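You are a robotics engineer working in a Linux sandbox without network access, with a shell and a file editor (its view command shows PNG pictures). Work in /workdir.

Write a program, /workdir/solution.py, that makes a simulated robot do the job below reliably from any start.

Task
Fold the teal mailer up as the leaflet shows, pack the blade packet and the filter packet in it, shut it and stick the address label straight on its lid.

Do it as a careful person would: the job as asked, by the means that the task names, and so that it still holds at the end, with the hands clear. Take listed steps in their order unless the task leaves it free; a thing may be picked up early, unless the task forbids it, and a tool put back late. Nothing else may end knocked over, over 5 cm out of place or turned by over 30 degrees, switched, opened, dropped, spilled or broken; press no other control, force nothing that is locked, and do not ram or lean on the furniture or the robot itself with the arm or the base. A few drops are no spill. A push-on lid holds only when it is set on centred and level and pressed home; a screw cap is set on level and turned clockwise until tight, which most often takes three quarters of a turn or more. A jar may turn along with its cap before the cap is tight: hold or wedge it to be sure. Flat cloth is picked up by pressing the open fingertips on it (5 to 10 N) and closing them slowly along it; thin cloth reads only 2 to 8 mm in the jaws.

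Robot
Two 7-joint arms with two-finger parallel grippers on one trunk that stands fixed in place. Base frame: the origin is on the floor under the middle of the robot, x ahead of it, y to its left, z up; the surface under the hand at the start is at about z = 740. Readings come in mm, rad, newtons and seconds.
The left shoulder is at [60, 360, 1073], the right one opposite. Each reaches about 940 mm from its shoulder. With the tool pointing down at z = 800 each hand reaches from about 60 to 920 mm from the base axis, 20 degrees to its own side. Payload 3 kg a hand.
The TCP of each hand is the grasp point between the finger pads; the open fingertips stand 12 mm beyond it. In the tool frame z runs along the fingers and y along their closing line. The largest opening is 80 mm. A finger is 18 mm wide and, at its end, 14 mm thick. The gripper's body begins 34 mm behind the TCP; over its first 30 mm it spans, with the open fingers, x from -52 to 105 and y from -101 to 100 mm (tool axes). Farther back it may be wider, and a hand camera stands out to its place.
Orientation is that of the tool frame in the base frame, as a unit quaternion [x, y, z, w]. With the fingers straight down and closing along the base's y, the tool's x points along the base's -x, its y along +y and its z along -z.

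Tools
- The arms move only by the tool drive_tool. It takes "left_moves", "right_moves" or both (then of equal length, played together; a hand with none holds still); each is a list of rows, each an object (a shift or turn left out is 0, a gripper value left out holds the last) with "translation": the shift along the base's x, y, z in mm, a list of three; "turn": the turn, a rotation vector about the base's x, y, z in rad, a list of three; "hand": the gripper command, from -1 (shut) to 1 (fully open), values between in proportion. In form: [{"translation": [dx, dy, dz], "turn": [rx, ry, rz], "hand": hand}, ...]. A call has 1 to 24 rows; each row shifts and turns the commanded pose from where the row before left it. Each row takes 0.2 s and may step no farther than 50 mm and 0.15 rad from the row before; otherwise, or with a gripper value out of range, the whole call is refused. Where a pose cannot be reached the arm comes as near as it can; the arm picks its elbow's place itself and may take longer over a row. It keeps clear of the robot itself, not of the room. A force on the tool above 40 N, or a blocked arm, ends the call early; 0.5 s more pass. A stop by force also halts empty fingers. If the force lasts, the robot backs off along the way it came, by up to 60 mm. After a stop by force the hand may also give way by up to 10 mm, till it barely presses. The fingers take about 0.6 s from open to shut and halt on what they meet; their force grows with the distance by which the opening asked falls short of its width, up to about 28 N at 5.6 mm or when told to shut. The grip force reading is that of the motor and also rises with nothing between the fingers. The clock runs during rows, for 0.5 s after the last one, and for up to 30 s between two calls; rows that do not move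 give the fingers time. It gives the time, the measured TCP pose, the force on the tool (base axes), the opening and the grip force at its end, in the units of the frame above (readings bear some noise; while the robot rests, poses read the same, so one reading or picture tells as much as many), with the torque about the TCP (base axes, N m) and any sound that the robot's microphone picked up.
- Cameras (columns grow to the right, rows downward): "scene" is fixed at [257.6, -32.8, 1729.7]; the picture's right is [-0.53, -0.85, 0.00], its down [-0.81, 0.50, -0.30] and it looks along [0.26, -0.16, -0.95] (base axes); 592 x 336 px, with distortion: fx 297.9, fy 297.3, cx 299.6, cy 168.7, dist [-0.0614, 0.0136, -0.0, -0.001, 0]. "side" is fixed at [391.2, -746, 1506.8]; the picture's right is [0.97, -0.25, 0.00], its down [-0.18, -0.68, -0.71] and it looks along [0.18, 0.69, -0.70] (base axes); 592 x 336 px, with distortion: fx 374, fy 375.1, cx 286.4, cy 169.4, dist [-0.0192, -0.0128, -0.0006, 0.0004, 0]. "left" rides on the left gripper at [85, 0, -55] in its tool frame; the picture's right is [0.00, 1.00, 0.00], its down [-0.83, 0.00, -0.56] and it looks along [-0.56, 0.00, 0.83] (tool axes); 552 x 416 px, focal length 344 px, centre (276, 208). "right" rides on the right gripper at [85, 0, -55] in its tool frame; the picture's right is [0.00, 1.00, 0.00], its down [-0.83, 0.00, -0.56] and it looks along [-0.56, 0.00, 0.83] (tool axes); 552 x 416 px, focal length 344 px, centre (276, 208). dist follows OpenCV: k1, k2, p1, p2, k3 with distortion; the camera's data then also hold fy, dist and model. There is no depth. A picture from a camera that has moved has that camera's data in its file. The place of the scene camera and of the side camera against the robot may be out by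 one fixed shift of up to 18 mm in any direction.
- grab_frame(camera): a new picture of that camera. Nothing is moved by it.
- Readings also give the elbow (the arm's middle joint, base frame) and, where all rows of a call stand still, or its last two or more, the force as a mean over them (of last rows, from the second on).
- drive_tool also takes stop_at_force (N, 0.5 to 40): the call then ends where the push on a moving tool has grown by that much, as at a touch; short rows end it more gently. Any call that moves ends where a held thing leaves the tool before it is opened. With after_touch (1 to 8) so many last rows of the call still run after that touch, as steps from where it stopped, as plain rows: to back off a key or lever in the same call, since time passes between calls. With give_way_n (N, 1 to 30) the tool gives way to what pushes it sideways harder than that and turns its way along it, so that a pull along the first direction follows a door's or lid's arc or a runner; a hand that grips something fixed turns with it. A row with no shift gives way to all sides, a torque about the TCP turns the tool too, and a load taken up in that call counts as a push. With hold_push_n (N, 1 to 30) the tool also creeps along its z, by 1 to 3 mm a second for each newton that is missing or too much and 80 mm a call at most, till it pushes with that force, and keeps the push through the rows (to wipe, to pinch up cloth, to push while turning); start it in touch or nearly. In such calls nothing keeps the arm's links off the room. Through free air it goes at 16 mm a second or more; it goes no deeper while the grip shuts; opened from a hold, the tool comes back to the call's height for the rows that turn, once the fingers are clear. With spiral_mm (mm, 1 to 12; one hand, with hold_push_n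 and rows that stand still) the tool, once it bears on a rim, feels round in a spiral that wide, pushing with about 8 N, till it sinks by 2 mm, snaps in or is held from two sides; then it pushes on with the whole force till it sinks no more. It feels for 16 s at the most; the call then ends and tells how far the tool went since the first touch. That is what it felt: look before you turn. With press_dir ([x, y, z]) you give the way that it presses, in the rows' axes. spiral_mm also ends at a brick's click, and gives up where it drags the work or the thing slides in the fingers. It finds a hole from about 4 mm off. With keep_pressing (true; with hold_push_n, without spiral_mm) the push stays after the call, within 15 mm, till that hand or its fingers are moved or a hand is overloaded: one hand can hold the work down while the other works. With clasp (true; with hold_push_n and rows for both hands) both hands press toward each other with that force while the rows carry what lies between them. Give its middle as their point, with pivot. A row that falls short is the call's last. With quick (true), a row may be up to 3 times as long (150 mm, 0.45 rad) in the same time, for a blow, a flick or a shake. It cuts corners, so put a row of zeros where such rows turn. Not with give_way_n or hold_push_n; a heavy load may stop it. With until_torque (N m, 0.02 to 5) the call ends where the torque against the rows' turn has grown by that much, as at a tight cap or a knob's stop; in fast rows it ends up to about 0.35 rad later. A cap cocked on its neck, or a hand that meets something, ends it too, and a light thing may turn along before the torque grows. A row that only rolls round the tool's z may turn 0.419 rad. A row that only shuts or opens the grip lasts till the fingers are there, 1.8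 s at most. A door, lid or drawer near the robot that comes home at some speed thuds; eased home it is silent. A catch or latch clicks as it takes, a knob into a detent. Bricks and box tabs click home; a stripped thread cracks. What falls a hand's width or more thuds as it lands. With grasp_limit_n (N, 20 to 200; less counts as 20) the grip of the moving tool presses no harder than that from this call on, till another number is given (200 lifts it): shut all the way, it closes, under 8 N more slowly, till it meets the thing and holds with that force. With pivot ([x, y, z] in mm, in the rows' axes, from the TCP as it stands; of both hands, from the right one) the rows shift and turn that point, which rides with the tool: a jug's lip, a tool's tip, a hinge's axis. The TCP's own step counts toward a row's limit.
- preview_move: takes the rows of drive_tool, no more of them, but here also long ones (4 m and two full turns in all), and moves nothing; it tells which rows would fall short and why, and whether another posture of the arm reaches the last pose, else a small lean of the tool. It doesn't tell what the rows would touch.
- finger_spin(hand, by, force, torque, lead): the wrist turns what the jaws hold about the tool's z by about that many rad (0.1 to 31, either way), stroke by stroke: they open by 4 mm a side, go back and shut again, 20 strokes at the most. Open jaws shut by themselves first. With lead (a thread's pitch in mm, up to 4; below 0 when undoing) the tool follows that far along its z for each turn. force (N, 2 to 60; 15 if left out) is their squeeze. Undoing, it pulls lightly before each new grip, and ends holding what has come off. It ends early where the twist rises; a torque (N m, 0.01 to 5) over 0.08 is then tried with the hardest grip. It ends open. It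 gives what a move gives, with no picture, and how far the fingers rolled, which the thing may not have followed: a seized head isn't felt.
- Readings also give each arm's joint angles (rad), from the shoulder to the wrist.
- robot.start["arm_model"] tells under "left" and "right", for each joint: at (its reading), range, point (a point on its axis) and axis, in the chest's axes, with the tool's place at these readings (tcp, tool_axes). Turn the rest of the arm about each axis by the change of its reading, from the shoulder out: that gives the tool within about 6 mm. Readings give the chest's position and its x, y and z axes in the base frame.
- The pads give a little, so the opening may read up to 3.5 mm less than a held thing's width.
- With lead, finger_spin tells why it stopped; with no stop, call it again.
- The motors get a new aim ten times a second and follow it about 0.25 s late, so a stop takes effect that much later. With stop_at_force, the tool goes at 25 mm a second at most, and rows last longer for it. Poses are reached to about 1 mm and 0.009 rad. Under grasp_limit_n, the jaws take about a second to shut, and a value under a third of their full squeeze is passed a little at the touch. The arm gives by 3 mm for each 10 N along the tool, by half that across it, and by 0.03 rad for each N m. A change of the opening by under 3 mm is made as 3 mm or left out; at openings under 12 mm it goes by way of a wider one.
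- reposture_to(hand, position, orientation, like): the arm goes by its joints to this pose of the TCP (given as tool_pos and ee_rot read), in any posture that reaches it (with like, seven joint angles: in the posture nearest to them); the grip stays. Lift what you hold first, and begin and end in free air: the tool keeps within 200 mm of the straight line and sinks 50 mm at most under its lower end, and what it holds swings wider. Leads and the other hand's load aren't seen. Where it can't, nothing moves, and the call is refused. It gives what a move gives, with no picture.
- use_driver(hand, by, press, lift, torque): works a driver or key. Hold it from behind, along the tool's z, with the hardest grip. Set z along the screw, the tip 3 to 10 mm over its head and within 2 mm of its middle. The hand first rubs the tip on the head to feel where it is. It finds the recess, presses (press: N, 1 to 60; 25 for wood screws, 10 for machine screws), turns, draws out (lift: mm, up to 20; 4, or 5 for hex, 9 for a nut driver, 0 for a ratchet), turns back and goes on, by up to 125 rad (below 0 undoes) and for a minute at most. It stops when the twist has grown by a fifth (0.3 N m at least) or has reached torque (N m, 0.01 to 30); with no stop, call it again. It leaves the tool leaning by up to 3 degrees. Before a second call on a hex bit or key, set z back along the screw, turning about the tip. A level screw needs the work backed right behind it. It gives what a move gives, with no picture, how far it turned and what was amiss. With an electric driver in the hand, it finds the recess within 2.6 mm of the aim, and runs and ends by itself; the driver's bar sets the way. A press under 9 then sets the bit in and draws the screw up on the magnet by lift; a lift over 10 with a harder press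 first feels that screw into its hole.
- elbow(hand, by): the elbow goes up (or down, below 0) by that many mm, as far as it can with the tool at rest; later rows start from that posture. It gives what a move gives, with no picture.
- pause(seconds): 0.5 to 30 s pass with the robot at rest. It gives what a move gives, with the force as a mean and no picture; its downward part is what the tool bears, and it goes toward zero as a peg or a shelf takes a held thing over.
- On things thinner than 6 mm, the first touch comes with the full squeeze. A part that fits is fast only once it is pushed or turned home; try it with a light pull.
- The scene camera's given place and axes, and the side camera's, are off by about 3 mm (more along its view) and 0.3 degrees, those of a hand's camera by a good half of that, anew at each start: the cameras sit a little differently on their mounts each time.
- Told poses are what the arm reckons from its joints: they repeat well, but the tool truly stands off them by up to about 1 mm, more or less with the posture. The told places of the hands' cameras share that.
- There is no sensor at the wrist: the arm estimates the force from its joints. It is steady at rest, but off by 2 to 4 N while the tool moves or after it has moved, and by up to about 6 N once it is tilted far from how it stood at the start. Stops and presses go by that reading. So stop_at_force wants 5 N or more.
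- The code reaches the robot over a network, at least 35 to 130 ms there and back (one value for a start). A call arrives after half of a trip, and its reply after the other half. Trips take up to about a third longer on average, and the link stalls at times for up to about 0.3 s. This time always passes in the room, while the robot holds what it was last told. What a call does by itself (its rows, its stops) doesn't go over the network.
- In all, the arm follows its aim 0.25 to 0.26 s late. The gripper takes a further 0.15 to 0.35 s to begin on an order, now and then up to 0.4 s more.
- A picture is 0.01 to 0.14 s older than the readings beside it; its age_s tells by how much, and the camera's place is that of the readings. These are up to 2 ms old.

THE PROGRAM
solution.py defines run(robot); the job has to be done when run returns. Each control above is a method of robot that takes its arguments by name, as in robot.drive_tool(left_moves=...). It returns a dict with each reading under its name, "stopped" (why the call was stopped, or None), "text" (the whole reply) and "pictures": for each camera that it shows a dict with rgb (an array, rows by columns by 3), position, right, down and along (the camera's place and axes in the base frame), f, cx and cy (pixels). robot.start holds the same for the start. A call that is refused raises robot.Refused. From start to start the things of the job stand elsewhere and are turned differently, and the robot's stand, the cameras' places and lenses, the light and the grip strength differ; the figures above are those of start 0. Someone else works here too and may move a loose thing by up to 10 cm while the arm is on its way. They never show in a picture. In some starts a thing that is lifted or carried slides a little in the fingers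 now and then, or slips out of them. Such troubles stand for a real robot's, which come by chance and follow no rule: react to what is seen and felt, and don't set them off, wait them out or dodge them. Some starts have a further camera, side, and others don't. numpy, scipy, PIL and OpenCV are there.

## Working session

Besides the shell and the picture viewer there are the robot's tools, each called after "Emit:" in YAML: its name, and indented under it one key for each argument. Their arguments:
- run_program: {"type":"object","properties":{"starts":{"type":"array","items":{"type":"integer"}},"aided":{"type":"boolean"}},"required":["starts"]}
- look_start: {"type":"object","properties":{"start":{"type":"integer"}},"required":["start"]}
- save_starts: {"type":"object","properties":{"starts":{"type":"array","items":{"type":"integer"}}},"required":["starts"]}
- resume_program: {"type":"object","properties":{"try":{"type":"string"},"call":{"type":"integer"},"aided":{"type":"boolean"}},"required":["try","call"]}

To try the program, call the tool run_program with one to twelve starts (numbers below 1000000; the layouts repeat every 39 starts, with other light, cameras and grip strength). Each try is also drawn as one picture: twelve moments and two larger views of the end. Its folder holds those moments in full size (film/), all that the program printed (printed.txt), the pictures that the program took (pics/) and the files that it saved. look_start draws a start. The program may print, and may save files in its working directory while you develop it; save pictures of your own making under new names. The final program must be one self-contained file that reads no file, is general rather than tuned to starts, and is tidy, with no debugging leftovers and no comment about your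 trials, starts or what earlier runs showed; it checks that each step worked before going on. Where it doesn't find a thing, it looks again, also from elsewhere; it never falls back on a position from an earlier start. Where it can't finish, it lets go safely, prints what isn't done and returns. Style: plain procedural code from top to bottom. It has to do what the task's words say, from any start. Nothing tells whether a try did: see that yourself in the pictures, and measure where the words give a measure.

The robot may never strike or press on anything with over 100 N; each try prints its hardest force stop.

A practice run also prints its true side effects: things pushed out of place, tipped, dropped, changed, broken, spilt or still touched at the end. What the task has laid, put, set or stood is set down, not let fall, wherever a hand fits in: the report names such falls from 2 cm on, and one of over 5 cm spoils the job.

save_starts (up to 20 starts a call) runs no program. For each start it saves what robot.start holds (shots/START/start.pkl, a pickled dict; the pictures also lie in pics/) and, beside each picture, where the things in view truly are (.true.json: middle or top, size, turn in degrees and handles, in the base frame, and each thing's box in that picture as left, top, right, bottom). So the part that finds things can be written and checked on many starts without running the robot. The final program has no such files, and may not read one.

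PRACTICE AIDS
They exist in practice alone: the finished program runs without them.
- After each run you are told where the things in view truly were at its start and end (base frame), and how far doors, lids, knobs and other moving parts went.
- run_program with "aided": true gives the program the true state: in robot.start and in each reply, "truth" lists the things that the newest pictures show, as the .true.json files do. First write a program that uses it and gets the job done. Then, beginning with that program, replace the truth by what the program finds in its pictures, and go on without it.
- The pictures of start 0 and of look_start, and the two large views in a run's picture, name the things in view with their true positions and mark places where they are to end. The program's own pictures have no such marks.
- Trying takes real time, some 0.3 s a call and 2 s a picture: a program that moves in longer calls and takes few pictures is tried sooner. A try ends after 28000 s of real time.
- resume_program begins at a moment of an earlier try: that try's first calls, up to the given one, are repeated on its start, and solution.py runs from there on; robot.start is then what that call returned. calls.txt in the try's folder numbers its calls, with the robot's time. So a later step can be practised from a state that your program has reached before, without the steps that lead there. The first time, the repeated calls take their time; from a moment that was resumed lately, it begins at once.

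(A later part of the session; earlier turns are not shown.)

Emit:
run_program:
  starts: [877,886,871,873,875,861,885,892,888,893,869,860]

```text
start 877: the program ran to its end; ended at 1025 s after 484 calls; force stops 0; side effects: none; picture: runs/088_start877/film.png
truly, at the start (base frame, mm): teal mailer middle [587.0, 1.0, 741.0], turned -52.0 degrees; blade packet middle [676.0, 278.0, 748.0], turned 6.0 degrees; teal mailer inside top [590.0, 4.0, 743.0], turned -52.0 degrees; filter packet middle [555.0, 287.0, 748.0], turned -15.0 degrees; address label middle [700.0, -353.0, 815.0], turned -98.0 degrees; red charging lead middle [603.0, 355.0, 743.0]; teal mailer left lid wing middle [656.0, 181.0, 741.0], turned to 0.0 degrees (shut 90.0, open 0.0); teal mailer left back ear middle [584.0, 137.0, 741.0], turned to 0.0 degrees (shut 90.0, open 0.0); yellow charging plug middle [724.0, 331.0, 746.0], turned -90.0 degrees; teal mailer left inner wall middle [474.0, 144.0, 741.0], turned to 0.0 degrees (shut 90.0, open 0.0); teal mailer left wall top middle [494.0, 119.0, 741.0], turned to 0.0 degrees (shut 90.0, open 0.0); yellow charging plug middle [724.0, 379.0, 746.0], turned -90.0 degrees; label feeder middle [745.0, -359.0, 777.0], turned -98.0 degrees; teal mailer left outer wall middle [514.0, 94.0, 741.0], turned to -0.0 degrees (shut 90.0, open 0.0); teal mailer right inner wall middle [699.0, -141.0, 741.0], turned to 0.0 degrees (shut 90.0, open 0.0); teal mailer right front ear middle [590.0, -135.0, 741.0], turned to -0.0 degrees (shut 90.0, open 0.0)
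truly, at the end (base frame, mm): teal mailer middle [537.0, -46.0, 741.0], turned 86.0 degrees; blade packet middle [509.0, -40.0, 751.0], turned -93.0 degrees; teal mailer inside top [533.0, -46.0, 743.0], turned 86.0 degrees; filter packet middle [553.0, -43.0, 751.0], turned 86.0 degrees; address label middle [536.0, -27.0, 799.0], turned -93.0 degrees; teal mailer left wall top middle [531.0, -131.0, 800.0], turned to 89.8 degrees (shut 90.0, open 0.0); teal mailer right wall top middle [543.0, 39.0, 800.0], turned to 88.8 degrees (shut 90.0, open 0.0); teal mailer left outer wall middle [531.0, -134.0, 771.0], turned to 89.5 degrees (shut 90.0, open 0.0); teal mailer left lid wing middle [531.0, -122.0, 776.0], turned to 91.2 degrees (shut 90.0, open 0.0); teal mailer left front ear middle [562.0, -133.0, 769.0], turned to 89.5 degrees (shut 90.0, open 0.0); teal mailer left inner wall middle [531.0, -127.0, 771.0], turned to 89.5 degrees (shut 90.0, open 0.0); teal mailer right outer wall middle [543.0, 42.0, 771.0], turned to 89.5 degrees (shut 90.0, open 0.0); teal mailer right lid wing middle [542.0, 31.0, 776.0], turned to 89.7 degrees (shut 90.0, open 0.0); teal mailer left back ear middle [501.0, -129.0, 769.0], turned to 89.5 degrees (shut 90.0, open 0.0); teal mailer right inner wall middle [543.0, 35.0, 771.0], turned to 90.5 degrees (shut 90.0, open 0.0); teal mailer right back ear middle [514.0, 41.0, 769.0], turned to 89.5 degrees (shut 90.0, open 0.0)
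truly, parts that move: teal mailer left lid wing turns from 90 (shut) to 0 (open) degrees: 0 at the start, 0 to 154.2 on the way, 91.2 at the end; teal mailer left back ear turns from 90 (shut) to 0 (open) degrees: 0 at the start, -0.4 to 135.4 on the way, 89.5 at the end; teal mailer left inner wall turns from 90 (shut) to 0 (open) degrees: 0 at the start, 0 to 108.9 on the way, 89.5 at the end; teal mailer left wall top turns from 90 (shut) to 0 (open) degrees: 0 at the start, 0 to 99 on the way, 89.8 at the end; teal mailer left outer wall turns from 90 (shut) to 0 (open) degrees: -0 at the start, -0 to 90.5 on the way, 89.5 at the end; teal mailer right inner wall turns from 90 (shut) to 0 (open) degrees: 0 at the start, -0.2 to 109.9 on the way, 90.5 at the end; teal mailer right front ear turns from 90 (shut) to 0 (open) degrees: -0 at the start, -51.2 to 149.9 on the way, 89.5 at the end; teal mailer right wall top turns from 90 (shut) to 0 (open) degrees: 0 at the start, -0.3 to 98.9 on the way, 88.8 at the end
The mailer is folded, packed, shut and labelled.

start 886: the program ran to its end; ended at 1051 s after 517 calls; force stops 0; side effects: none; picture: runs/088_start886/film.png
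truly, at the start (base frame, mm): teal mailer middle [602.0, -66.0, 741.0], turned -54.0 degrees; blade packet middle [546.0, 209.0, 748.0], turned 49.0 degrees; teal mailer inside top [605.0, -64.0, 743.0], turned -54.0 degrees; filter packet middle [796.0, 308.0, 748.0], turned -163.0 degrees; address label middle [559.0, -330.0, 815.0], turned -114.0 degrees; label feeder middle [600.0, -348.0, 777.0], turned -114.0 degrees; teal mailer right front ear middle [600.0, -202.0, 741.0], turned to -0.0 degrees (shut 90.0, open 0.0); teal mailer right wall top middle [690.0, -187.0, 741.0], turned to 0.0 degrees (shut 90.0, open 0.0); teal mailer right inner wall middle [709.0, -213.0, 741.0], turned to 0.0 degrees (shut 90.0, open 0.0); teal mailer right outer wall middle [671.0, -161.0, 741.0], turned to -0.0 degrees (shut 90.0, open 0.0); teal mailer right back ear middle [732.0, -106.0, 741.0], turned to 0.0 degrees (shut 90.0, open 0.0); red charging lead middle [603.0, 405.0, 743.0]; teal mailer front wall middle [535.0, -115.0, 741.0], turned to 0.0 degrees (shut 90.0, open 0.0); yellow charging plug middle [724.0, 381.0, 746.0], turned -90.0 degrees; yellow charging plug middle [724.0, 429.0, 746.0], turned -90.0 degrees; teal mailer back wall middle [669.0, -17.0, 741.0], turned to -0.0 degrees (shut 90.0, open 0.0)
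truly, at the end (base frame, mm): teal mailer middle [537.0, -40.0, 741.0], turned 88.0 degrees; blade packet middle [506.0, -39.0, 751.0], turned 88.0 degrees; teal mailer inside top [533.0, -40.0, 743.0], turned 88.0 degrees; address label middle [536.0, -21.0, 799.0], turned -92.0 degrees; label feeder middle [600.0, -348.0, 777.0], turned -114.0 degrees; teal mailer left wall top middle [534.0, -125.0, 800.0], turned to 89.1 degrees (shut 90.0, open 0.0); teal mailer right wall top middle [540.0, 45.0, 800.0], turned to 89.5 degrees (shut 90.0, open 0.0); teal mailer left outer wall middle [533.0, -128.0, 771.0], turned to 89.5 degrees (shut 90.0, open 0.0); teal mailer left lid wing middle [533.0, -117.0, 776.0], turned to 90.3 degrees (shut 90.0, open 0.0); teal mailer right outer wall middle [541.0, 49.0, 771.0], turned to 89.5 degrees (shut 90.0, open 0.0); teal mailer left inner wall middle [534.0, -121.0, 771.0], turned to 90.2 degrees (shut 90.0, open 0.0); teal mailer left front ear middle [564.0, -126.0, 769.0], turned to 89.5 degrees (shut 90.0, open 0.0); teal mailer right lid wing middle [540.0, 36.0, 776.0], turned to 92.5 degrees (shut 90.0, open 0.0); teal mailer left back ear middle [504.0, -124.0, 769.0], turned to 89.5 degrees (shut 90.0, open 0.0); teal mailer right inner wall middle [540.0, 42.0, 771.0], turned to 89.8 degrees (shut 90.0, open 0.0); teal mailer right back ear middle [511.0, 46.0, 769.0], turned to 89.5 degrees (shut 90.0, open 0.0)
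truly, parts that move: teal mailer right front ear turns from 90 (shut) to 0 (open) degrees: -0 at the start, -48.6 to 150.2 on the way, 89.5 at the end; teal mailer right wall top turns from 90 (shut) to 0 (open) degrees: 0 at the start, -0.4 to 99.1 on the way, 89.5 at the end; teal mailer right inner wall turns from 90 (shut) to 0 (open) degrees: 0 at the start, -0.3 to 103.4 on the way, 89.8 at the end; teal mailer right outer wall turns from 90 (shut) to 0 (open) degrees: -0 at the start, -1.4 to 90.5 on the way, 89.5 at the end; teal mailer right back ear turns from 90 (shut) to 0 (open) degrees: 0 at the start, -0.9 to 134.7 on the way, 89.5 at the end; teal mailer front wall turns from 90 (shut) to 0 (open) degrees: 0 at the start, 0 to 151.9 on the way, 89.1 at the end; teal mailer back wall turns from 90 (shut) to 0 (open) degrees: -0 at the start, -0.1 to 133.3 on the way, 91.3 at the end; teal mailer left inner wall turns from 90 (shut) to 0 (open) degrees: 0 at the start, 0 to 109.1 on the way, 90.2 at the end
The mailer is folded, packed, shut and labelled.

start 871: the program ran to its end; ended at 1113 s after 567 calls; force stops 1, the hardest at 40 N; side effects: none; picture: runs/088_start871/film.png
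truly, at the start (base frame, mm): teal mailer middle [591.0, -23.0, 741.0], turned -69.0 degrees; blade packet middle [840.0, 194.0, 748.0], turned 27.0 degrees; teal mailer inside top [595.0, -21.0, 743.0], turned -69.0 degrees; filter packet middle [635.0, 200.0, 748.0], turned -27.0 degrees; address label middle [772.0, -425.0, 815.0], turned -116.0 degrees; teal mailer right inner wall middle [656.0, -192.0, 741.0], turned to 0.0 degrees (shut 90.0, open 0.0); teal mailer right wall top middle [644.0, -163.0, 741.0], turned to 0.0 degrees (shut 90.0, open 0.0); teal mailer right outer wall middle [633.0, -132.0, 741.0], turned to -0.0 degrees (shut 90.0, open 0.0); teal mailer right front ear middle [553.0, -153.0, 741.0], turned to -0.0 degrees (shut 90.0, open 0.0); label feeder middle [813.0, -445.0, 777.0], turned -116.0 degrees; red charging lead middle [603.0, 305.0, 743.0]; teal mailer right back ear middle [706.0, -95.0, 741.0], turned to 0.0 degrees (shut 90.0, open 0.0); yellow charging plug middle [724.0, 281.0, 746.0], turned -90.0 degrees; teal mailer left back ear middle [628.0, 108.0, 741.0], turned to 0.0 degrees (shut 90.0, open 0.0); teal mailer left lid wing middle [710.0, 128.0, 741.0], turned to 0.0 degrees (shut 90.0, open 0.0); teal mailer left inner wall middle [526.0, 147.0, 741.0], turned to 0.0 degrees (shut 90.0, open 0.0)
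truly, at the end (base frame, mm): teal mailer middle [534.0, -40.0, 741.0], turned 87.0 degrees; blade packet middle [505.0, -38.0, 751.0], turned -93.0 degrees; teal mailer inside top [530.0, -40.0, 743.0], turned 87.0 degrees; filter packet middle [547.0, -41.0, 751.0], turned 87.0 degrees; address label middle [532.0, -19.0, 799.0], turned -93.0 degrees; teal mailer left wall top middle [529.0, -125.0, 800.0], turned to 89.0 degrees (shut 90.0, open 0.0); teal mailer right wall top middle [539.0, 45.0, 800.0], turned to 89.0 degrees (shut 90.0, open 0.0); teal mailer left outer wall middle [529.0, -128.0, 771.0], turned to 89.5 degrees (shut 90.0, open 0.0); teal mailer left lid wing middle [529.0, -117.0, 776.0], turned to 90.6 degrees (shut 90.0, open 0.0); teal mailer right outer wall middle [539.0, 48.0, 771.0], turned to 89.5 degrees (shut 90.0, open 0.0); teal mailer right lid wing middle [538.0, 36.0, 776.0], turned to 92.7 degrees (shut 90.0, open 0.0); teal mailer left inner wall middle [529.0, -121.0, 771.0], turned to 90.3 degrees (shut 90.0, open 0.0); teal mailer left front ear middle [559.0, -127.0, 769.0], turned to 89.5 degrees (shut 90.0, open 0.0); teal mailer right inner wall middle [539.0, 41.0, 771.0], turned to 90.3 degrees (shut 90.0, open 0.0); teal mailer right back ear middle [509.0, 47.0, 769.0], turned to 89.5 degrees (shut 90.0, open 0.0); teal mailer left back ear middle [499.0, -123.0, 769.0], turned to 89.5 degrees (shut 90.0, open 0.0)
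truly, parts that move: teal mailer right inner wall turns from 90 (shut) to 0 (open) degrees: 0 at the start, -0.4 to 110 on the way, 90.3 at the end; teal mailer right wall top turns from 90 (shut) to 0 (open) degrees: 0 at the start, -0.5 to 99.1 on the way, 89 at the end; teal mailer right outer wall turns from 90 (shut) to 0 (open) degrees: -0 at the start, -1.9 to 90.4 on the way, 89.5 at the end; teal mailer right front ear turns from 90 (shut) to 0 (open) degrees: -0 at the start, -59.6 to 149.8 on the way, 89.5 at the end; teal mailer right back ear turns from 90 (shut) to 0 (open) degrees: 0 at the start, -0.8 to 134.9 on the way, 89.5 at the end; teal mailer left back ear turns from 90 (shut) to 0 (open) degrees: 0 at the start, -0.8 to 134.3 on the way, 89.5 at the end; teal mailer left lid wing turns from 90 (shut) to 0 (open) degrees: 0 at the start, 0 to 153.8 on the way, 90.6 at the end; teal mailer left inner wall turns from 90 (shut) to 0 (open) degrees: 0 at the start, 0 to 107.8 on the way, 90.3 at the end
Trouble with folding the front: stopped in row 11 (right hand): the force on the tool passed its limit at 40 N (the readings are from after the stop); the commanded pose is now the measured one
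The mailer is folded, packed, shut and labelled.

start 873: the program ran to its end; ended at 958 s after 470 calls; force stops 0; side effects: none; picture: runs/088_start873/film.png
truly, at the start (base frame, mm): teal mailer middle [627.0, 99.0, 741.0], turned -114.0 degrees; blade packet middle [544.0, 296.0, 748.0], turned 119.0 degrees; teal mailer inside top [631.0, 97.0, 743.0], turned -114.0 degrees; filter packet middle [817.0, 286.0, 748.0], turned 141.0 degrees; address label middle [736.0, -312.0, 815.0], turned -100.0 degrees; red charging lead middle [603.0, 455.0, 743.0]; teal mailer right inner wall middle [554.0, -67.0, 741.0], turned to 0.0 degrees (shut 90.0, open 0.0); teal mailer left front ear middle [596.0, 231.0, 741.0], turned to -0.0 degrees (shut 90.0, open 0.0); teal mailer right back ear middle [659.0, -33.0, 741.0], turned to 0.0 degrees (shut 90.0, open 0.0); teal mailer right wall top middle [567.0, -38.0, 741.0], turned to 0.0 degrees (shut 90.0, open 0.0); teal mailer right lid wing middle [739.0, -57.0, 741.0], turned to 0.0 degrees (shut 90.0, open 0.0); teal mailer right outer wall middle [580.0, -9.0, 741.0], turned to -0.0 degrees (shut 90.0, open 0.0); label feeder middle [781.0, -320.0, 777.0], turned -100.0 degrees; yellow charging plug middle [724.0, 431.0, 746.0], turned -90.0 degrees; teal mailer left inner wall middle [701.0, 265.0, 741.0], turned to 0.0 degrees (shut 90.0, open 0.0); teal mailer left wall top middle [688.0, 236.0, 741.0], turned to 0.0 degrees (shut 90.0, open 0.0)
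truly, at the end (base frame, mm): teal mailer middle [535.0, -44.0, 741.0], turned 85.0 degrees; blade packet middle [506.0, -44.0, 751.0], turned 85.0 degrees; teal mailer inside top [531.0, -44.0, 743.0], turned 85.0 degrees; filter packet middle [551.0, -45.0, 751.0], turned -94.0 degrees; address label middle [533.0, -24.0, 799.0], turned -96.0 degrees; teal mailer left wall top middle [528.0, -129.0, 800.0], turned to 89.3 degrees (shut 90.0, open 0.0); teal mailer right wall top middle [542.0, 41.0, 800.0], turned to 89.6 degrees (shut 90.0, open 0.0); teal mailer left outer wall middle [528.0, -132.0, 771.0], turned to 89.5 degrees (shut 90.0, open 0.0); teal mailer left lid wing middle [528.0, -120.0, 776.0], turned to 91.8 degrees (shut 90.0, open 0.0); teal mailer right outer wall middle [542.0, 44.0, 771.0], turned to 89.5 degrees (shut 90.0, open 0.0); teal mailer left front ear middle [559.0, -131.0, 769.0], turned to 89.5 degrees (shut 90.0, open 0.0); teal mailer left inner wall middle [528.0, -125.0, 771.0], turned to 90.0 degrees (shut 90.0, open 0.0); teal mailer right lid wing middle [541.0, 33.0, 776.0], turned to 90.7 degrees (shut 90.0, open 0.0); teal mailer right back ear middle [513.0, 43.0, 769.0], turned to 89.5 degrees (shut 90.0, open 0.0); teal mailer right inner wall middle [542.0, 37.0, 771.0], turned to 89.7 degrees (shut 90.0, open 0.0); teal mailer left back ear middle [499.0, -126.0, 769.0], turned to 89.5 degrees (shut 90.0, open 0.0)
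truly, parts that move: teal mailer right inner wall turns from 90 (shut) to 0 (open) degrees: 0 at the start, -0.4 to 103.6 on the way, 89.7 at the end; teal mailer left front ear turns from 90 (shut) to 0 (open) degrees: -0 at the start, -57.4 to 151.5 on the way, 89.5 at the end; teal mailer right back ear turns from 90 (shut) to 0 (open) degrees: 0 at the start, -0.6 to 135 on the way, 89.5 at the end; teal mailer right wall top turns from 90 (shut) to 0 (open) degrees: 0 at the start, -0.6 to 99 on the way, 89.6 at the end; teal mailer right lid wing turns from 90 (shut) to 0 (open) degrees: 0 at the start, 0 to 152.5 on the way, 90.7 at the end; teal mailer right outer wall turns from 90 (shut) to 0 (open) degrees: -0 at the start, -2.2 to 90.5 on the way, 89.5 at the end; teal mailer left inner wall turns from 90 (shut) to 0 (open) degrees: 0 at the start, 0 to 107.9 on the way, 90 at the end; teal mailer left wall top turns from 90 (shut) to 0 (open) degrees: 0 at the start, 0 to 98.9 on the way, 89.3 at the end
The mailer is folded, packed, shut and labelled.

start 875: the program ran to its end; ended at 994 s after 485 calls; force stops 0; side effects: none; picture: runs/088_start875/film.png
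truly, at the start (base frame, mm): teal mailer middle [600.0, -6.0, 741.0], turned -71.0 degrees; blade packet middle [593.0, 240.0, 748.0], turned -169.0 degrees; teal mailer inside top [604.0, -5.0, 743.0], turned -71.0 degrees; filter packet middle [721.0, 315.0, 748.0], turned -168.0 degrees; address label middle [675.0, -330.0, 815.0], turned -61.0 degrees; label feeder middle [715.0, -308.0, 777.0], turned -61.0 degrees; teal mailer right inner wall middle [659.0, -178.0, 741.0], turned to 0.0 degrees (shut 90.0, open 0.0); teal mailer right wall top middle [649.0, -148.0, 741.0], turned to 0.0 degrees (shut 90.0, open 0.0); teal mailer right outer wall middle [638.0, -117.0, 741.0], turned to -0.0 degrees (shut 90.0, open 0.0); teal mailer left inner wall middle [541.0, 166.0, 741.0], turned to 0.0 degrees (shut 90.0, open 0.0); teal mailer right front ear middle [558.0, -135.0, 741.0], turned to -0.0 degrees (shut 90.0, open 0.0); teal mailer left wall top middle [551.0, 136.0, 741.0], turned to 0.0 degrees (shut 90.0, open 0.0); teal mailer right back ear middle [712.0, -82.0, 741.0], turned to 0.0 degrees (shut 90.0, open 0.0); teal mailer left back ear middle [642.0, 123.0, 741.0], turned to 0.0 degrees (shut 90.0, open 0.0); teal mailer left outer wall middle [561.0, 105.0, 741.0], turned to -0.0 degrees (shut 90.0, open 0.0); red charging lead middle [603.0, 455.0, 743.0]
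truly, at the end (base frame, mm): teal mailer middle [534.0, -39.0, 741.0], turned 87.0 degrees; blade packet middle [504.0, -39.0, 751.0], turned 87.0 degrees; teal mailer inside top [530.0, -38.0, 743.0], turned 87.0 degrees; filter packet middle [548.0, -38.0, 751.0], turned -93.0 degrees; address label middle [533.0, -17.0, 799.0], turned -93.0 degrees; teal mailer left wall top middle [529.0, -124.0, 800.0], turned to 88.5 degrees (shut 90.0, open 0.0); teal mailer right wall top middle [539.0, 47.0, 800.0], turned to 88.5 degrees (shut 90.0, open 0.0); teal mailer left outer wall middle [529.0, -127.0, 771.0], turned to 89.5 degrees (shut 90.0, open 0.0); teal mailer right outer wall middle [539.0, 50.0, 771.0], turned to 89.5 degrees (shut 90.0, open 0.0); teal mailer left lid wing middle [529.0, -115.0, 776.0], turned to 90.7 degrees (shut 90.0, open 0.0); teal mailer right lid wing middle [538.0, 38.0, 776.0], turned to 91.5 degrees (shut 90.0, open 0.0); teal mailer left inner wall middle [530.0, -120.0, 771.0], turned to 90.8 degrees (shut 90.0, open 0.0); teal mailer left front ear middle [560.0, -125.0, 769.0], turned to 89.5 degrees (shut 90.0, open 0.0); teal mailer right inner wall middle [539.0, 43.0, 771.0], turned to 90.8 degrees (shut 90.0, open 0.0); teal mailer right back ear middle [509.0, 48.0, 769.0], turned to 89.5 degrees (shut 90.0, open 0.0); teal mailer left back ear middle [500.0, -122.0, 769.0], turned to 89.5 degrees (shut 90.0, open 0.0)
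truly, parts that move: teal mailer right inner wall turns from 90 (shut) to 0 (open) degrees: 0 at the start, -0.1 to 109.7 on the way, 90.8 at the end; teal mailer right wall top turns from 90 (shut) to 0 (open) degrees: 0 at the start, -0.2 to 98.5 on the way, 88.5 at the end; teal mailer right outer wall turns from 90 (shut) to 0 (open) degrees: -0 at the start, -0.8 to 90.5 on the way, 89.5 at the end; teal mailer left inner wall turns from 90 (shut) to 0 (open) degrees: 0 at the start, 0 to 108.1 on the way, 90.8 at the end; teal mailer right front ear turns from 90 (shut) to 0 (open) degrees: -0 at the start, -38.3 to 149.6 on the way, 89.5 at the end; teal mailer left wall top turns from 90 (shut) to 0 (open) degrees: 0 at the start, 0 to 98.8 on the way, 88.5 at the end; teal mailer right back ear turns from 90 (shut) to 0 (open) degrees: 0 at the start, -0.5 to 134.9 on the way, 89.5 at the end; teal mailer left back ear turns from 90 (shut) to 0 (open) degrees: 0 at the start, -0.3 to 135.6 on the way, 89.5 at the end
The mailer is folded, packed, shut and labelled.

start 861: the program ran to its end; ended at 1037 s after 518 calls; force stops 0; side effects: none; picture: runs/088_start861/film.png
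truly, at the start (base frame, mm): teal mailer middle [592.0, -120.0, 741.0], turned -88.0 degrees; blade packet middle [707.0, 251.0, 748.0], turned 86.0 degrees; teal mailer inside top [596.0, -120.0, 743.0], turned -88.0 degrees; filter packet middle [643.0, 153.0, 748.0], turned 1.0 degrees; address label middle [622.0, -409.0, 815.0], turned -62.0 degrees; teal mailer left inner wall middle [584.0, 62.0, 741.0], turned to 0.0 degrees (shut 90.0, open 0.0); teal mailer left wall top middle [585.0, 30.0, 741.0], turned to 0.0 degrees (shut 90.0, open 0.0); red charging lead middle [553.0, 355.0, 743.0]; yellow charging plug middle [674.0, 331.0, 746.0], turned -90.0 degrees; teal mailer left outer wall middle [587.0, -2.0, 741.0], turned to -0.0 degrees (shut 90.0, open 0.0); teal mailer right wall top middle [598.0, -269.0, 741.0], turned to 0.0 degrees (shut 90.0, open 0.0); teal mailer right front ear middle [514.0, -232.0, 741.0], turned to -0.0 degrees (shut 90.0, open 0.0); teal mailer right outer wall middle [596.0, -237.0, 741.0], turned to -0.0 degrees (shut 90.0, open 0.0); teal mailer left front ear middle [505.0, -15.0, 741.0], turned to -0.0 degrees (shut 90.0, open 0.0); teal mailer right inner wall middle [599.0, -301.0, 741.0], turned to 0.0 degrees (shut 90.0, open 0.0); label feeder middle [663.0, -388.0, 777.0], turned -62.0 degrees
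truly, at the end (base frame, mm): teal mailer middle [538.0, -39.0, 741.0], turned 86.0 degrees; blade packet middle [510.0, -39.0, 751.0], turned 86.0 degrees; teal mailer inside top [534.0, -39.0, 743.0], turned 86.0 degrees; filter packet middle [551.0, -40.0, 751.0], turned 85.0 degrees; address label middle [538.0, -22.0, 799.0], turned -94.0 degrees; teal mailer right wall top middle [544.0, 46.0, 799.0], turned to 91.0 degrees (shut 90.0, open 0.0); teal mailer left wall top middle [532.0, -124.0, 800.0], turned to 88.0 degrees (shut 90.0, open 0.0); teal mailer right outer wall middle [544.0, 49.0, 771.0], turned to 89.5 degrees (shut 90.0, open 0.0); teal mailer left outer wall middle [531.0, -127.0, 771.0], turned to 89.5 degrees (shut 90.0, open 0.0); teal mailer right lid wing middle [543.0, 37.0, 776.0], turned to 91.5 degrees (shut 90.0, open 0.0); teal mailer left lid wing middle [532.0, -115.0, 776.0], turned to 92.3 degrees (shut 90.0, open 0.0); label feeder middle [662.0, -388.0, 777.0], turned -62.0 degrees; teal mailer right back ear middle [514.0, 48.0, 769.0], turned to 89.5 degrees (shut 90.0, open 0.0); teal mailer left front ear middle [562.0, -126.0, 770.0], turned to 89.5 degrees (shut 90.0, open 0.0); teal mailer right inner wall middle [544.0, 42.0, 771.0], turned to 88.3 degrees (shut 90.0, open 0.0); teal mailer left inner wall middle [532.0, -120.0, 771.0], turned to 91.2 degrees (shut 90.0, open 0.0)
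truly, parts that move: teal mailer left inner wall turns from 90 (shut) to 0 (open) degrees: 0 at the start, 0 to 108.7 on the way, 91.2 at the end; teal mailer left wall top turns from 90 (shut) to 0 (open) degrees: 0 at the start, 0 to 99 on the way, 88 at the end; teal mailer left outer wall turns from 90 (shut) to 0 (open) degrees: -0 at the start, -0 to 90.5 on the way, 89.5 at the end; teal mailer right wall top turns from 90 (shut) to 0 (open) degrees: 0 at the start, -0.2 to 99.2 on the way, 91 at the end; teal mailer right front ear turns from 90 (shut) to 0 (open) degrees: -0 at the start, -57.6 to 149.6 on the way, 89.5 at the end; teal mailer right outer wall turns from 90 (shut) to 0 (open) degrees: -0 at the start, -0 to 90.4 on the way, 89.5 at the end; teal mailer left front ear turns from 90 (shut) to 0 (open) degrees: -0 at the start, -57.6 to 150.4 on the way, 89.5 at the end; teal mailer right inner wall turns from 90 (shut) to 0 (open) degrees: 0 at the start, -0.1 to 110.5 on the way, 88.3 at the end
The mailer is folded, packed, shut and labelled.

start 885: the program ran to its end; ended at 1153 s after 572 calls; force stops 0; side effects: none; picture: runs/088_start885/film.png
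truly, at the start (base frame, mm): teal mailer middle [530.0, -113.0, 741.0], turned -117.0 degrees; blade packet middle [719.0, 226.0, 748.0], turned -46.0 degrees; teal mailer inside top [533.0, -115.0, 743.0], turned -117.0 degrees; filter packet middle [510.0, 112.0, 748.0], turned 173.0 degrees; address label middle [676.0, -344.0, 815.0], turned -109.0 degrees; teal mailer right wall top middle [461.0, -246.0, 741.0], turned to 0.0 degrees (shut 90.0, open 0.0); teal mailer right inner wall middle [446.0, -274.0, 741.0], turned to 0.0 degrees (shut 90.0, open 0.0); teal mailer right outer wall middle [476.0, -218.0, 741.0], turned to -0.0 degrees (shut 90.0, open 0.0); teal mailer right back ear middle [552.0, -247.0, 741.0], turned to 0.0 degrees (shut 90.0, open 0.0); teal mailer right front ear middle [407.0, -172.0, 741.0], turned to -0.0 degrees (shut 90.0, open 0.0); teal mailer right lid wing middle [631.0, -277.0, 741.0], turned to 0.0 degrees (shut 90.0, open 0.0); teal mailer back wall middle [604.0, -152.0, 741.0], turned to -0.0 degrees (shut 90.0, open 0.0); teal mailer left inner wall middle [614.0, 48.0, 741.0], turned to 0.0 degrees (shut 90.0, open 0.0); teal mailer left front ear middle [507.0, 21.0, 741.0], turned to -0.0 degrees (shut 90.0, open 0.0); teal mailer front wall middle [456.0, -75.0, 741.0], turned to 0.0 degrees (shut 90.0, open 0.0); teal mailer left wall top middle [599.0, 20.0, 741.0], turned to 0.0 degrees (shut 90.0, open 0.0)
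truly, at the end (base frame, mm): teal mailer middle [536.0, -45.0, 741.0], turned 87.0 degrees; blade packet middle [506.0, -41.0, 751.0], turned -92.0 degrees; teal mailer inside top [532.0, -45.0, 743.0], turned 87.0 degrees; filter packet middle [550.0, -43.0, 751.0], turned 88.0 degrees; address label middle [536.0, -26.0, 799.0], turned -93.0 degrees; teal mailer left wall top middle [532.0, -130.0, 800.0], turned to 88.1 degrees (shut 90.0, open 0.0); teal mailer right wall top middle [541.0, 40.0, 800.0], turned to 89.9 degrees (shut 90.0, open 0.0); teal mailer left outer wall middle [532.0, -133.0, 771.0], turned to 89.5 degrees (shut 90.0, open 0.0); teal mailer left lid wing middle [532.0, -121.0, 776.0], turned to 91.3 degrees (shut 90.0, open 0.0); teal mailer right outer wall middle [541.0, 43.0, 771.0], turned to 89.5 degrees (shut 90.0, open 0.0); teal mailer left inner wall middle [532.0, -126.0, 771.0], turned to 91.2 degrees (shut 90.0, open 0.0); teal mailer left front ear middle [563.0, -132.0, 769.0], turned to 89.5 degrees (shut 90.0, open 0.0); teal mailer right lid wing middle [540.0, 31.0, 776.0], turned to 92.4 degrees (shut 90.0, open 0.0); teal mailer right inner wall middle [540.0, 36.0, 771.0], turned to 89.4 degrees (shut 90.0, open 0.0); teal mailer left back ear middle [502.0, -128.0, 769.0], turned to 89.5 degrees (shut 90.0, open 0.0); teal mailer right back ear middle [511.0, 42.0, 769.0], turned to 89.5 degrees (shut 90.0, open 0.0)
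truly, parts that move: teal mailer right wall top turns from 90 (shut) to 0 (open) degrees: 0 at the start, 0 to 99.3 on the way, 89.9 at the end; teal mailer right inner wall turns from 90 (shut) to 0 (open) degrees: 0 at the start, 0 to 103.5 on the way, 89.4 at the end; teal mailer right outer wall turns from 90 (shut) to 0 (open) degrees: -0 at the start, -1.3 to 90.4 on the way, 89.5 at the end; teal mailer right back ear turns from 90 (shut) to 0 (open) degrees: 0 at the start, -1.4 to 135.1 on the way, 89.5 at the end; teal mailer right front ear turns from 90 (shut) to 0 (open) degrees: -0 at the start, -56.4 to 148.1 on the way, 89.5 at the end; teal mailer right lid wing turns from 90 (shut) to 0 (open) degrees: 0 at the start, 0 to 155.3 on the way, 92.4 at the end; teal mailer back wall turns from 90 (shut) to 0 (open) degrees: -0 at the start, -0.1 to 135.1 on the way, 91.2 at the end; teal mailer left inner wall turns from 90 (shut) to 0 (open) degrees: 0 at the start, 0 to 109 on the way, 91.2 at the end
Trouble with packing the filter packet: stopped in row 14 (left hand): the held thing left the tool; the commanded pose is now the measured one
Trying from elsewhere: the filter packet is not to be seen
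The mailer is folded, packed, shut and labelled.

start 892: the program ran to its end; ended at 971 s after 472 calls; force stops 0; side effects: none; picture: runs/088_start892/film.png
truly, at the start (base frame, mm): teal mailer middle [578.0, -26.0, 741.0], turned -59.0 degrees; blade packet middle [596.0, 186.0, 748.0], turned 145.0 degrees; teal mailer inside top [581.0, -24.0, 743.0], turned -59.0 degrees; filter packet middle [529.0, 282.0, 748.0], turned 147.0 degrees; address label middle [656.0, -359.0, 815.0], turned -112.0 degrees; teal mailer left inner wall middle [485.0, 130.0, 741.0], turned to 0.0 degrees (shut 90.0, open 0.0); teal mailer right front ear middle [564.0, -161.0, 741.0], turned to -0.0 degrees (shut 90.0, open 0.0); red charging lead middle [553.0, 355.0, 743.0]; teal mailer left wall top middle [501.0, 103.0, 741.0], turned to 0.0 degrees (shut 90.0, open 0.0); teal mailer front wall middle [507.0, -68.0, 741.0], turned to 0.0 degrees (shut 90.0, open 0.0); teal mailer left outer wall middle [518.0, 75.0, 741.0], turned to -0.0 degrees (shut 90.0, open 0.0); teal mailer right outer wall middle [638.0, -127.0, 741.0], turned to -0.0 degrees (shut 90.0, open 0.0); teal mailer right wall top middle [655.0, -154.0, 741.0], turned to 0.0 degrees (shut 90.0, open 0.0); teal mailer left back ear middle [592.0, 109.0, 741.0], turned to 0.0 degrees (shut 90.0, open 0.0); teal mailer right inner wall middle [671.0, -182.0, 741.0], turned to 0.0 degrees (shut 90.0, open 0.0); yellow charging plug middle [674.0, 331.0, 746.0], turned -90.0 degrees
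truly, at the end (base frame, mm): teal mailer middle [553.0, -42.0, 741.0], turned 89.0 degrees; blade packet middle [522.0, -43.0, 751.0], turned 90.0 degrees; teal mailer inside top [549.0, -42.0, 743.0], turned 89.0 degrees; filter packet middle [565.0, -40.0, 751.0], turned -91.0 degrees; address label middle [551.0, -21.0, 799.0], turned -92.0 degrees; teal mailer left wall top middle [551.0, -127.0, 800.0], turned to 88.8 degrees (shut 90.0, open 0.0); teal mailer right wall top middle [555.0, 43.0, 800.0], turned to 88.9 degrees (shut 90.0, open 0.0); teal mailer left outer wall middle [551.0, -131.0, 771.0], turned to 89.5 degrees (shut 90.0, open 0.0); teal mailer left lid wing middle [550.0, -119.0, 776.0], turned to 91.0 degrees (shut 90.0, open 0.0); teal mailer left inner wall middle [551.0, -124.0, 771.0], turned to 90.5 degrees (shut 90.0, open 0.0); teal mailer right outer wall middle [555.0, 46.0, 771.0], turned to 89.5 degrees (shut 90.0, open 0.0); teal mailer left front ear middle [581.0, -128.0, 770.0], turned to 89.5 degrees (shut 90.0, open 0.0); teal mailer right lid wing middle [554.0, 34.0, 776.0], turned to 92.3 degrees (shut 90.0, open 0.0); teal mailer left back ear middle [521.0, -127.0, 769.0], turned to 89.5 degrees (shut 90.0, open 0.0); teal mailer right inner wall middle [555.0, 39.0, 771.0], turned to 90.4 degrees (shut 90.0, open 0.0); teal mailer right back ear middle [525.0, 44.0, 769.0], turned to 89.5 degrees (shut 90.0, open 0.0)
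truly, parts that move: teal mailer left inner wall turns from 90 (shut) to 0 (open) degrees: 0 at the start, 0 to 109.3 on the way, 90.5 at the end; teal mailer right front ear turns from 90 (shut) to 0 (open) degrees: -0 at the start, -47 to 151.5 on the way, 89.5 at the end; teal mailer left wall top turns from 90 (shut) to 0 (open) degrees: 0 at the start, 0 to 99 on the way, 88.8 at the end; teal mailer front wall turns from 90 (shut) to 0 (open) degrees: 0 at the start, 0 to 151.5 on the way, 89.1 at the end; teal mailer left outer wall turns from 90 (shut) to 0 (open) degrees: -0 at the start, -0 to 90.4 on the way, 89.5 at the end; teal mailer right outer wall turns from 90 (shut) to 0 (open) degrees: -0 at the start, -1.8 to 90.5 on the way, 89.5 at the end; teal mailer right wall top turns from 90 (shut) to 0 (open) degrees: 0 at the start, -1 to 99.1 on the way, 88.9 at the end; teal mailer left back ear turns from 90 (shut) to 0 (open) degrees: 0 at the start, -2.6 to 136 on the way, 89.5 at the end
The mailer is folded, packed, shut and labelled.

start 888: the program ran to its end; ended at 1218 s after 614 calls; force stops 1, the hardest at 40 N; side effects: none; picture: runs/088_start888/film.png
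truly, at the start (base frame, mm): teal mailer middle [728.0, 52.0, 741.0], turned 75.0 degrees; blade packet middle [629.0, 313.0, 748.0], turned -176.0 degrees; teal mailer inside top [724.0, 53.0, 743.0], turned 75.0 degrees; filter packet middle [785.0, 358.0, 748.0], turned -96.0 degrees; address label middle [651.0, -228.0, 815.0], turned -112.0 degrees; teal mailer left lid wing middle [543.0, -1.0, 741.0], turned to 0.0 degrees (shut 90.0, open 0.0); teal mailer left back ear middle [621.0, -32.0, 741.0], turned to 0.0 degrees (shut 90.0, open 0.0); teal mailer left inner wall middle [682.0, -124.0, 741.0], turned to 0.0 degrees (shut 90.0, open 0.0); teal mailer left wall top middle [690.0, -93.0, 741.0], turned to 0.0 degrees (shut 90.0, open 0.0); teal mailer left outer wall middle [698.0, -62.0, 741.0], turned to -0.0 degrees (shut 90.0, open 0.0); label feeder middle [693.0, -245.0, 777.0], turned -112.0 degrees; teal mailer lid middle [569.0, 94.0, 741.0], turned to -0.0 degrees (shut 90.0, open 0.0); teal mailer back wall middle [647.0, 73.0, 741.0], turned to -0.0 degrees (shut 90.0, open 0.0); teal mailer tuck flap middle [493.0, 113.0, 741.0], turned to -0.0 degrees (shut 90.0, open 0.0); red charging lead middle [603.0, 505.0, 743.0]; teal mailer right lid wing middle [593.0, 189.0, 741.0], turned to 0.0 degrees (shut 90.0, open 0.0)
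truly, at the end (base frame, mm): teal mailer middle [538.0, 2.0, 741.0], turned 87.0 degrees; blade packet middle [510.0, 3.0, 751.0], turned 86.0 degrees; teal mailer inside top [534.0, 2.0, 743.0], turned 87.0 degrees; address label middle [538.0, 22.0, 799.0], turned -93.0 degrees; teal mailer left wall top middle [534.0, -84.0, 800.0], turned to 89.4 degrees (shut 90.0, open 0.0); teal mailer right wall top middle [543.0, 87.0, 800.0], turned to 90.1 degrees (shut 90.0, open 0.0); label feeder middle [693.0, -245.0, 777.0], turned -112.0 degrees; teal mailer left outer wall middle [534.0, -87.0, 771.0], turned to 89.5 degrees (shut 90.0, open 0.0); teal mailer left lid wing middle [534.0, -74.0, 776.0], turned to 92.5 degrees (shut 90.0, open 0.0); teal mailer right outer wall middle [543.0, 90.0, 771.0], turned to 89.5 degrees (shut 90.0, open 0.0); teal mailer right lid wing middle [542.0, 78.0, 776.0], turned to 91.1 degrees (shut 90.0, open 0.0); teal mailer left inner wall middle [534.0, -80.0, 771.0], turned to 89.9 degrees (shut 90.0, open 0.0); teal mailer left front ear middle [564.0, -85.0, 769.0], turned to 89.5 degrees (shut 90.0, open 0.0); teal mailer right inner wall middle [543.0, 83.0, 771.0], turned to 89.2 degrees (shut 90.0, open 0.0); teal mailer right back ear middle [513.0, 88.0, 769.0], turned to 89.5 degrees (shut 90.0, open 0.0); teal mailer left back ear middle [504.0, -82.0, 769.0], turned to 89.5 degrees (shut 90.0, open 0.0)
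truly, parts that move: teal mailer left lid wing turns from 90 (shut) to 0 (open) degrees: 0 at the start, 0 to 155.5 on the way, 92.5 at the end; teal mailer left back ear turns from 90 (shut) to 0 (open) degrees: 0 at the start, -0.5 to 135.6 on the way, 89.5 at the end; teal mailer left inner wall turns from 90 (shut) to 0 (open) degrees: 0 at the start, 0 to 104.2 on the way, 89.9 at the end; teal mailer left wall top turns from 90 (shut) to 0 (open) degrees: 0 at the start, 0 to 99.1 on the way, 89.4 at the end; teal mailer left outer wall turns from 90 (shut) to 0 (open) degrees: -0 at the start, -0.1 to 90.5 on the way, 89.5 at the end; teal mailer lid turns from 90 (shut) to 0 (open) degrees: -0 at the start, -131.1 to 91.4 on the way, 91.3 at the end; teal mailer back wall turns from 90 (shut) to 0 (open) degrees: -0 at the start, -0.1 to 134.4 on the way, 91.3 at the end; teal mailer tuck flap turns from 90 (shut) to 0 (open) degrees: -0 at the start, -17.5 to 172 on the way, 88.3 at the end
Trouble with making room by the filter packet: stopped in row 1 (left hand): the force on the tool passed its limit at 40 N (the readings are from after the stop); the commanded pose is now the measured one
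Trouble with making room by the filter packet: stopped in row 1 (left hand): the force on the tool changed by as much as was asked; the commanded pose now lies on the row's line, as far along as the tool got
Trouble with making room by the filter packet: stopped in row 1 (left hand): the force on the tool changed by as much as was asked; the commanded pose now lies on the row's line, as far along as the tool got
Trouble with making room by the filter packet: stopped in row 1 (left hand): the force on the tool changed by as much as was asked; the commanded pose now lies on the row's line, as far along as the tool got
Trouble with making room by the filter packet: stopped in row 1 (left hand): the force on the tool changed by as much as was asked; the commanded pose now lies on the row's line, as far along as the tool got
The mailer is folded, packed, shut and labelled.

start 893: the program ran to its end; ended at 1135 s after 558 calls; force stops 1, the hardest at 40 N; side effects: none; picture: runs/088_start893/film.png
truly, at the start (base frame, mm): teal mailer middle [678.0, -31.0, 741.0], turned 37.0 degrees; blade packet middle [574.0, 271.0, 748.0], turned -27.0 degrees; teal mailer inside top [676.0, -28.0, 743.0], turned 37.0 degrees; filter packet middle [719.0, 303.0, 748.0], turned 62.0 degrees; address label middle [574.0, -268.0, 815.0], turned -89.0 degrees; teal mailer tuck flap middle [531.0, 161.0, 741.0], turned to -0.0 degrees (shut 90.0, open 0.0); teal mailer right lid wing middle [656.0, 159.0, 741.0], turned to 0.0 degrees (shut 90.0, open 0.0); label feeder middle [619.0, -267.0, 777.0], turned -89.0 degrees; teal mailer lid middle [578.0, 99.0, 741.0], turned to -0.0 degrees (shut 90.0, open 0.0); red charging lead middle [603.0,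 455.0, 743.0]; teal mailer right back ear middle [715.0, 100.0, 741.0], turned to 0.0 degrees (shut 90.0, open 0.0); yellow charging plug middle [724.0, 431.0, 746.0], turned -90.0 degrees; teal mailer left front ear middle [641.0, -162.0, 741.0], turned to -0.0 degrees (shut 90.0, open 0.0); teal mailer left inner wall middle [534.0, -142.0, 741.0], turned to 0.0 degrees (shut 90.0, open 0.0); teal mailer back wall middle [627.0, 35.0, 741.0], turned to -0.0 degrees (shut 90.0, open 0.0); teal mailer left wall top middle [559.0, -122.0, 741.0], turned to 0.0 degrees (shut 90.0, open 0.0)
truly, at the end (base frame, mm): teal mailer middle [537.0, -40.0, 741.0], turned 87.0 degrees; blade packet middle [507.0, -38.0, 751.0], turned -92.0 degrees; teal mailer inside top [533.0, -40.0, 743.0], turned 87.0 degrees; filter packet middle [552.0, -38.0, 751.0], turned 87.0 degrees; address label middle [535.0, -18.0, 799.0], turned -93.0 degrees; label feeder middle [619.0, -267.0, 777.0], turned -89.0 degrees; teal mailer left wall top middle [532.0, -125.0, 800.0], turned to 89.8 degrees (shut 90.0, open 0.0); teal mailer right wall top middle [541.0, 45.0, 800.0], turned to 89.7 degrees (shut 90.0, open 0.0); teal mailer left outer wall middle [532.0, -128.0, 771.0], turned to 89.5 degrees (shut 90.0, open 0.0); teal mailer left lid wing middle [532.0, -115.0, 776.0], turned to 93.4 degrees (shut 90.0, open 0.0); teal mailer left inner wall middle [532.0, -121.0, 771.0], turned to 89.5 degrees (shut 90.0, open 0.0); teal mailer left front ear middle [563.0, -126.0, 769.0], turned to 89.5 degrees (shut 90.0, open 0.0); teal mailer right outer wall middle [541.0, 49.0, 771.0], turned to 89.5 degrees (shut 90.0, open 0.0); teal mailer right lid wing middle [540.0, 37.0, 776.0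], turned to 90.0 degrees (shut 90.0, open 0.0); teal mailer left back ear middle [503.0, -123.0, 769.0], turned to 89.5 degrees (shut 90.0, open 0.0); teal mailer right inner wall middle [541.0, 42.0, 771.0], turned to 89.6 degrees (shut 90.0, open 0.0)
truly, parts that move: teal mailer tuck flap turns from 90 (shut) to 0 (open) degrees: -0 at the start, -17.6 to 171.8 on the way, 88.3 at the end; teal mailer right lid wing turns from 90 (shut) to 0 (open) degrees: 0 at the start, 0 to 152 on the way, 90 at the end; teal mailer lid turns from 90 (shut) to 0 (open) degrees: -0 at the start, -130.4 to 91.5 on the way, 91.2 at the end; teal mailer right back ear turns from 90 (shut) to 0 (open) degrees: 0 at the start, -0.1 to 135.3 on the way, 89.5 at the end; teal mailer left front ear turns from 90 (shut) to 0 (open) degrees: -0 at the start, -48.5 to 151.8 on the way, 89.5 at the end; teal mailer left inner wall turns from 90 (shut) to 0 (open) degrees: 0 at the start, 0 to 111.1 on the way, 89.5 at the end; teal mailer back wall turns from 90 (shut) to 0 (open) degrees: -0 at the start, -0.1 to 133.4 on the way, 91.3 at the end; teal mailer left wall top turns from 90 (shut) to 0 (open) degrees: 0 at the start, 0 to 99.1 on the way, 89.8 at the end
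Trouble with folding the front: stopped in row 3 (left hand): the force on the tool passed its limit at 40 N (the readings are from after the stop); the commanded pose is now the measured one
The mailer is folded, packed, shut and labelled.

start 869: the program ran to its end; ended at 1091 s after 535 calls; force stops 0; side effects: none; picture: runs/088_start869/film.png
truly, at the start (base frame, mm): teal mailer middle [649.0, -23.0, 741.0], turned 115.0 degrees; blade packet middle [574.0, 231.0, 748.0], turned -33.0 degrees; teal mailer inside top [645.0, -25.0, 743.0], turned 115.0 degrees; filter packet middle [721.0, 278.0, 748.0], turned 99.0 degrees; address label middle [681.0, -314.0, 815.0], turned -114.0 degrees; teal mailer left lid wing middle [541.0, -182.0, 741.0], turned to 0.0 degrees (shut 90.0, open 0.0); teal mailer lid middle [500.0, -93.0, 741.0], turned to -0.0 degrees (shut 90.0, open 0.0); teal mailer tuck flap middle [430.0, -126.0, 741.0], turned to -0.0 degrees (shut 90.0, open 0.0); teal mailer back wall middle [574.0, -59.0, 741.0], turned to -0.0 degrees (shut 90.0, open 0.0); teal mailer left back ear middle [621.0, -156.0, 741.0], turned to 0.0 degrees (shut 90.0, open 0.0); teal mailer right lid wing middle [458.0, -5.0, 741.0], turned to 0.0 degrees (shut 90.0, open 0.0); teal mailer right back ear middle [529.0, 40.0, 741.0], turned to 0.0 degrees (shut 90.0, open 0.0); teal mailer left outer wall middle [699.0, -130.0, 741.0], turned to -0.0 degrees (shut 90.0, open 0.0); teal mailer left wall top middle [713.0, -159.0, 741.0], turned to 0.0 degrees (shut 90.0, open 0.0); teal mailer left inner wall middle [726.0, -188.0, 741.0], turned to 0.0 degrees (shut 90.0, open 0.0); teal mailer right outer wall middle [599.0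, 83.0, 741.0], turned to -0.0 degrees (shut 90.0, open 0.0)
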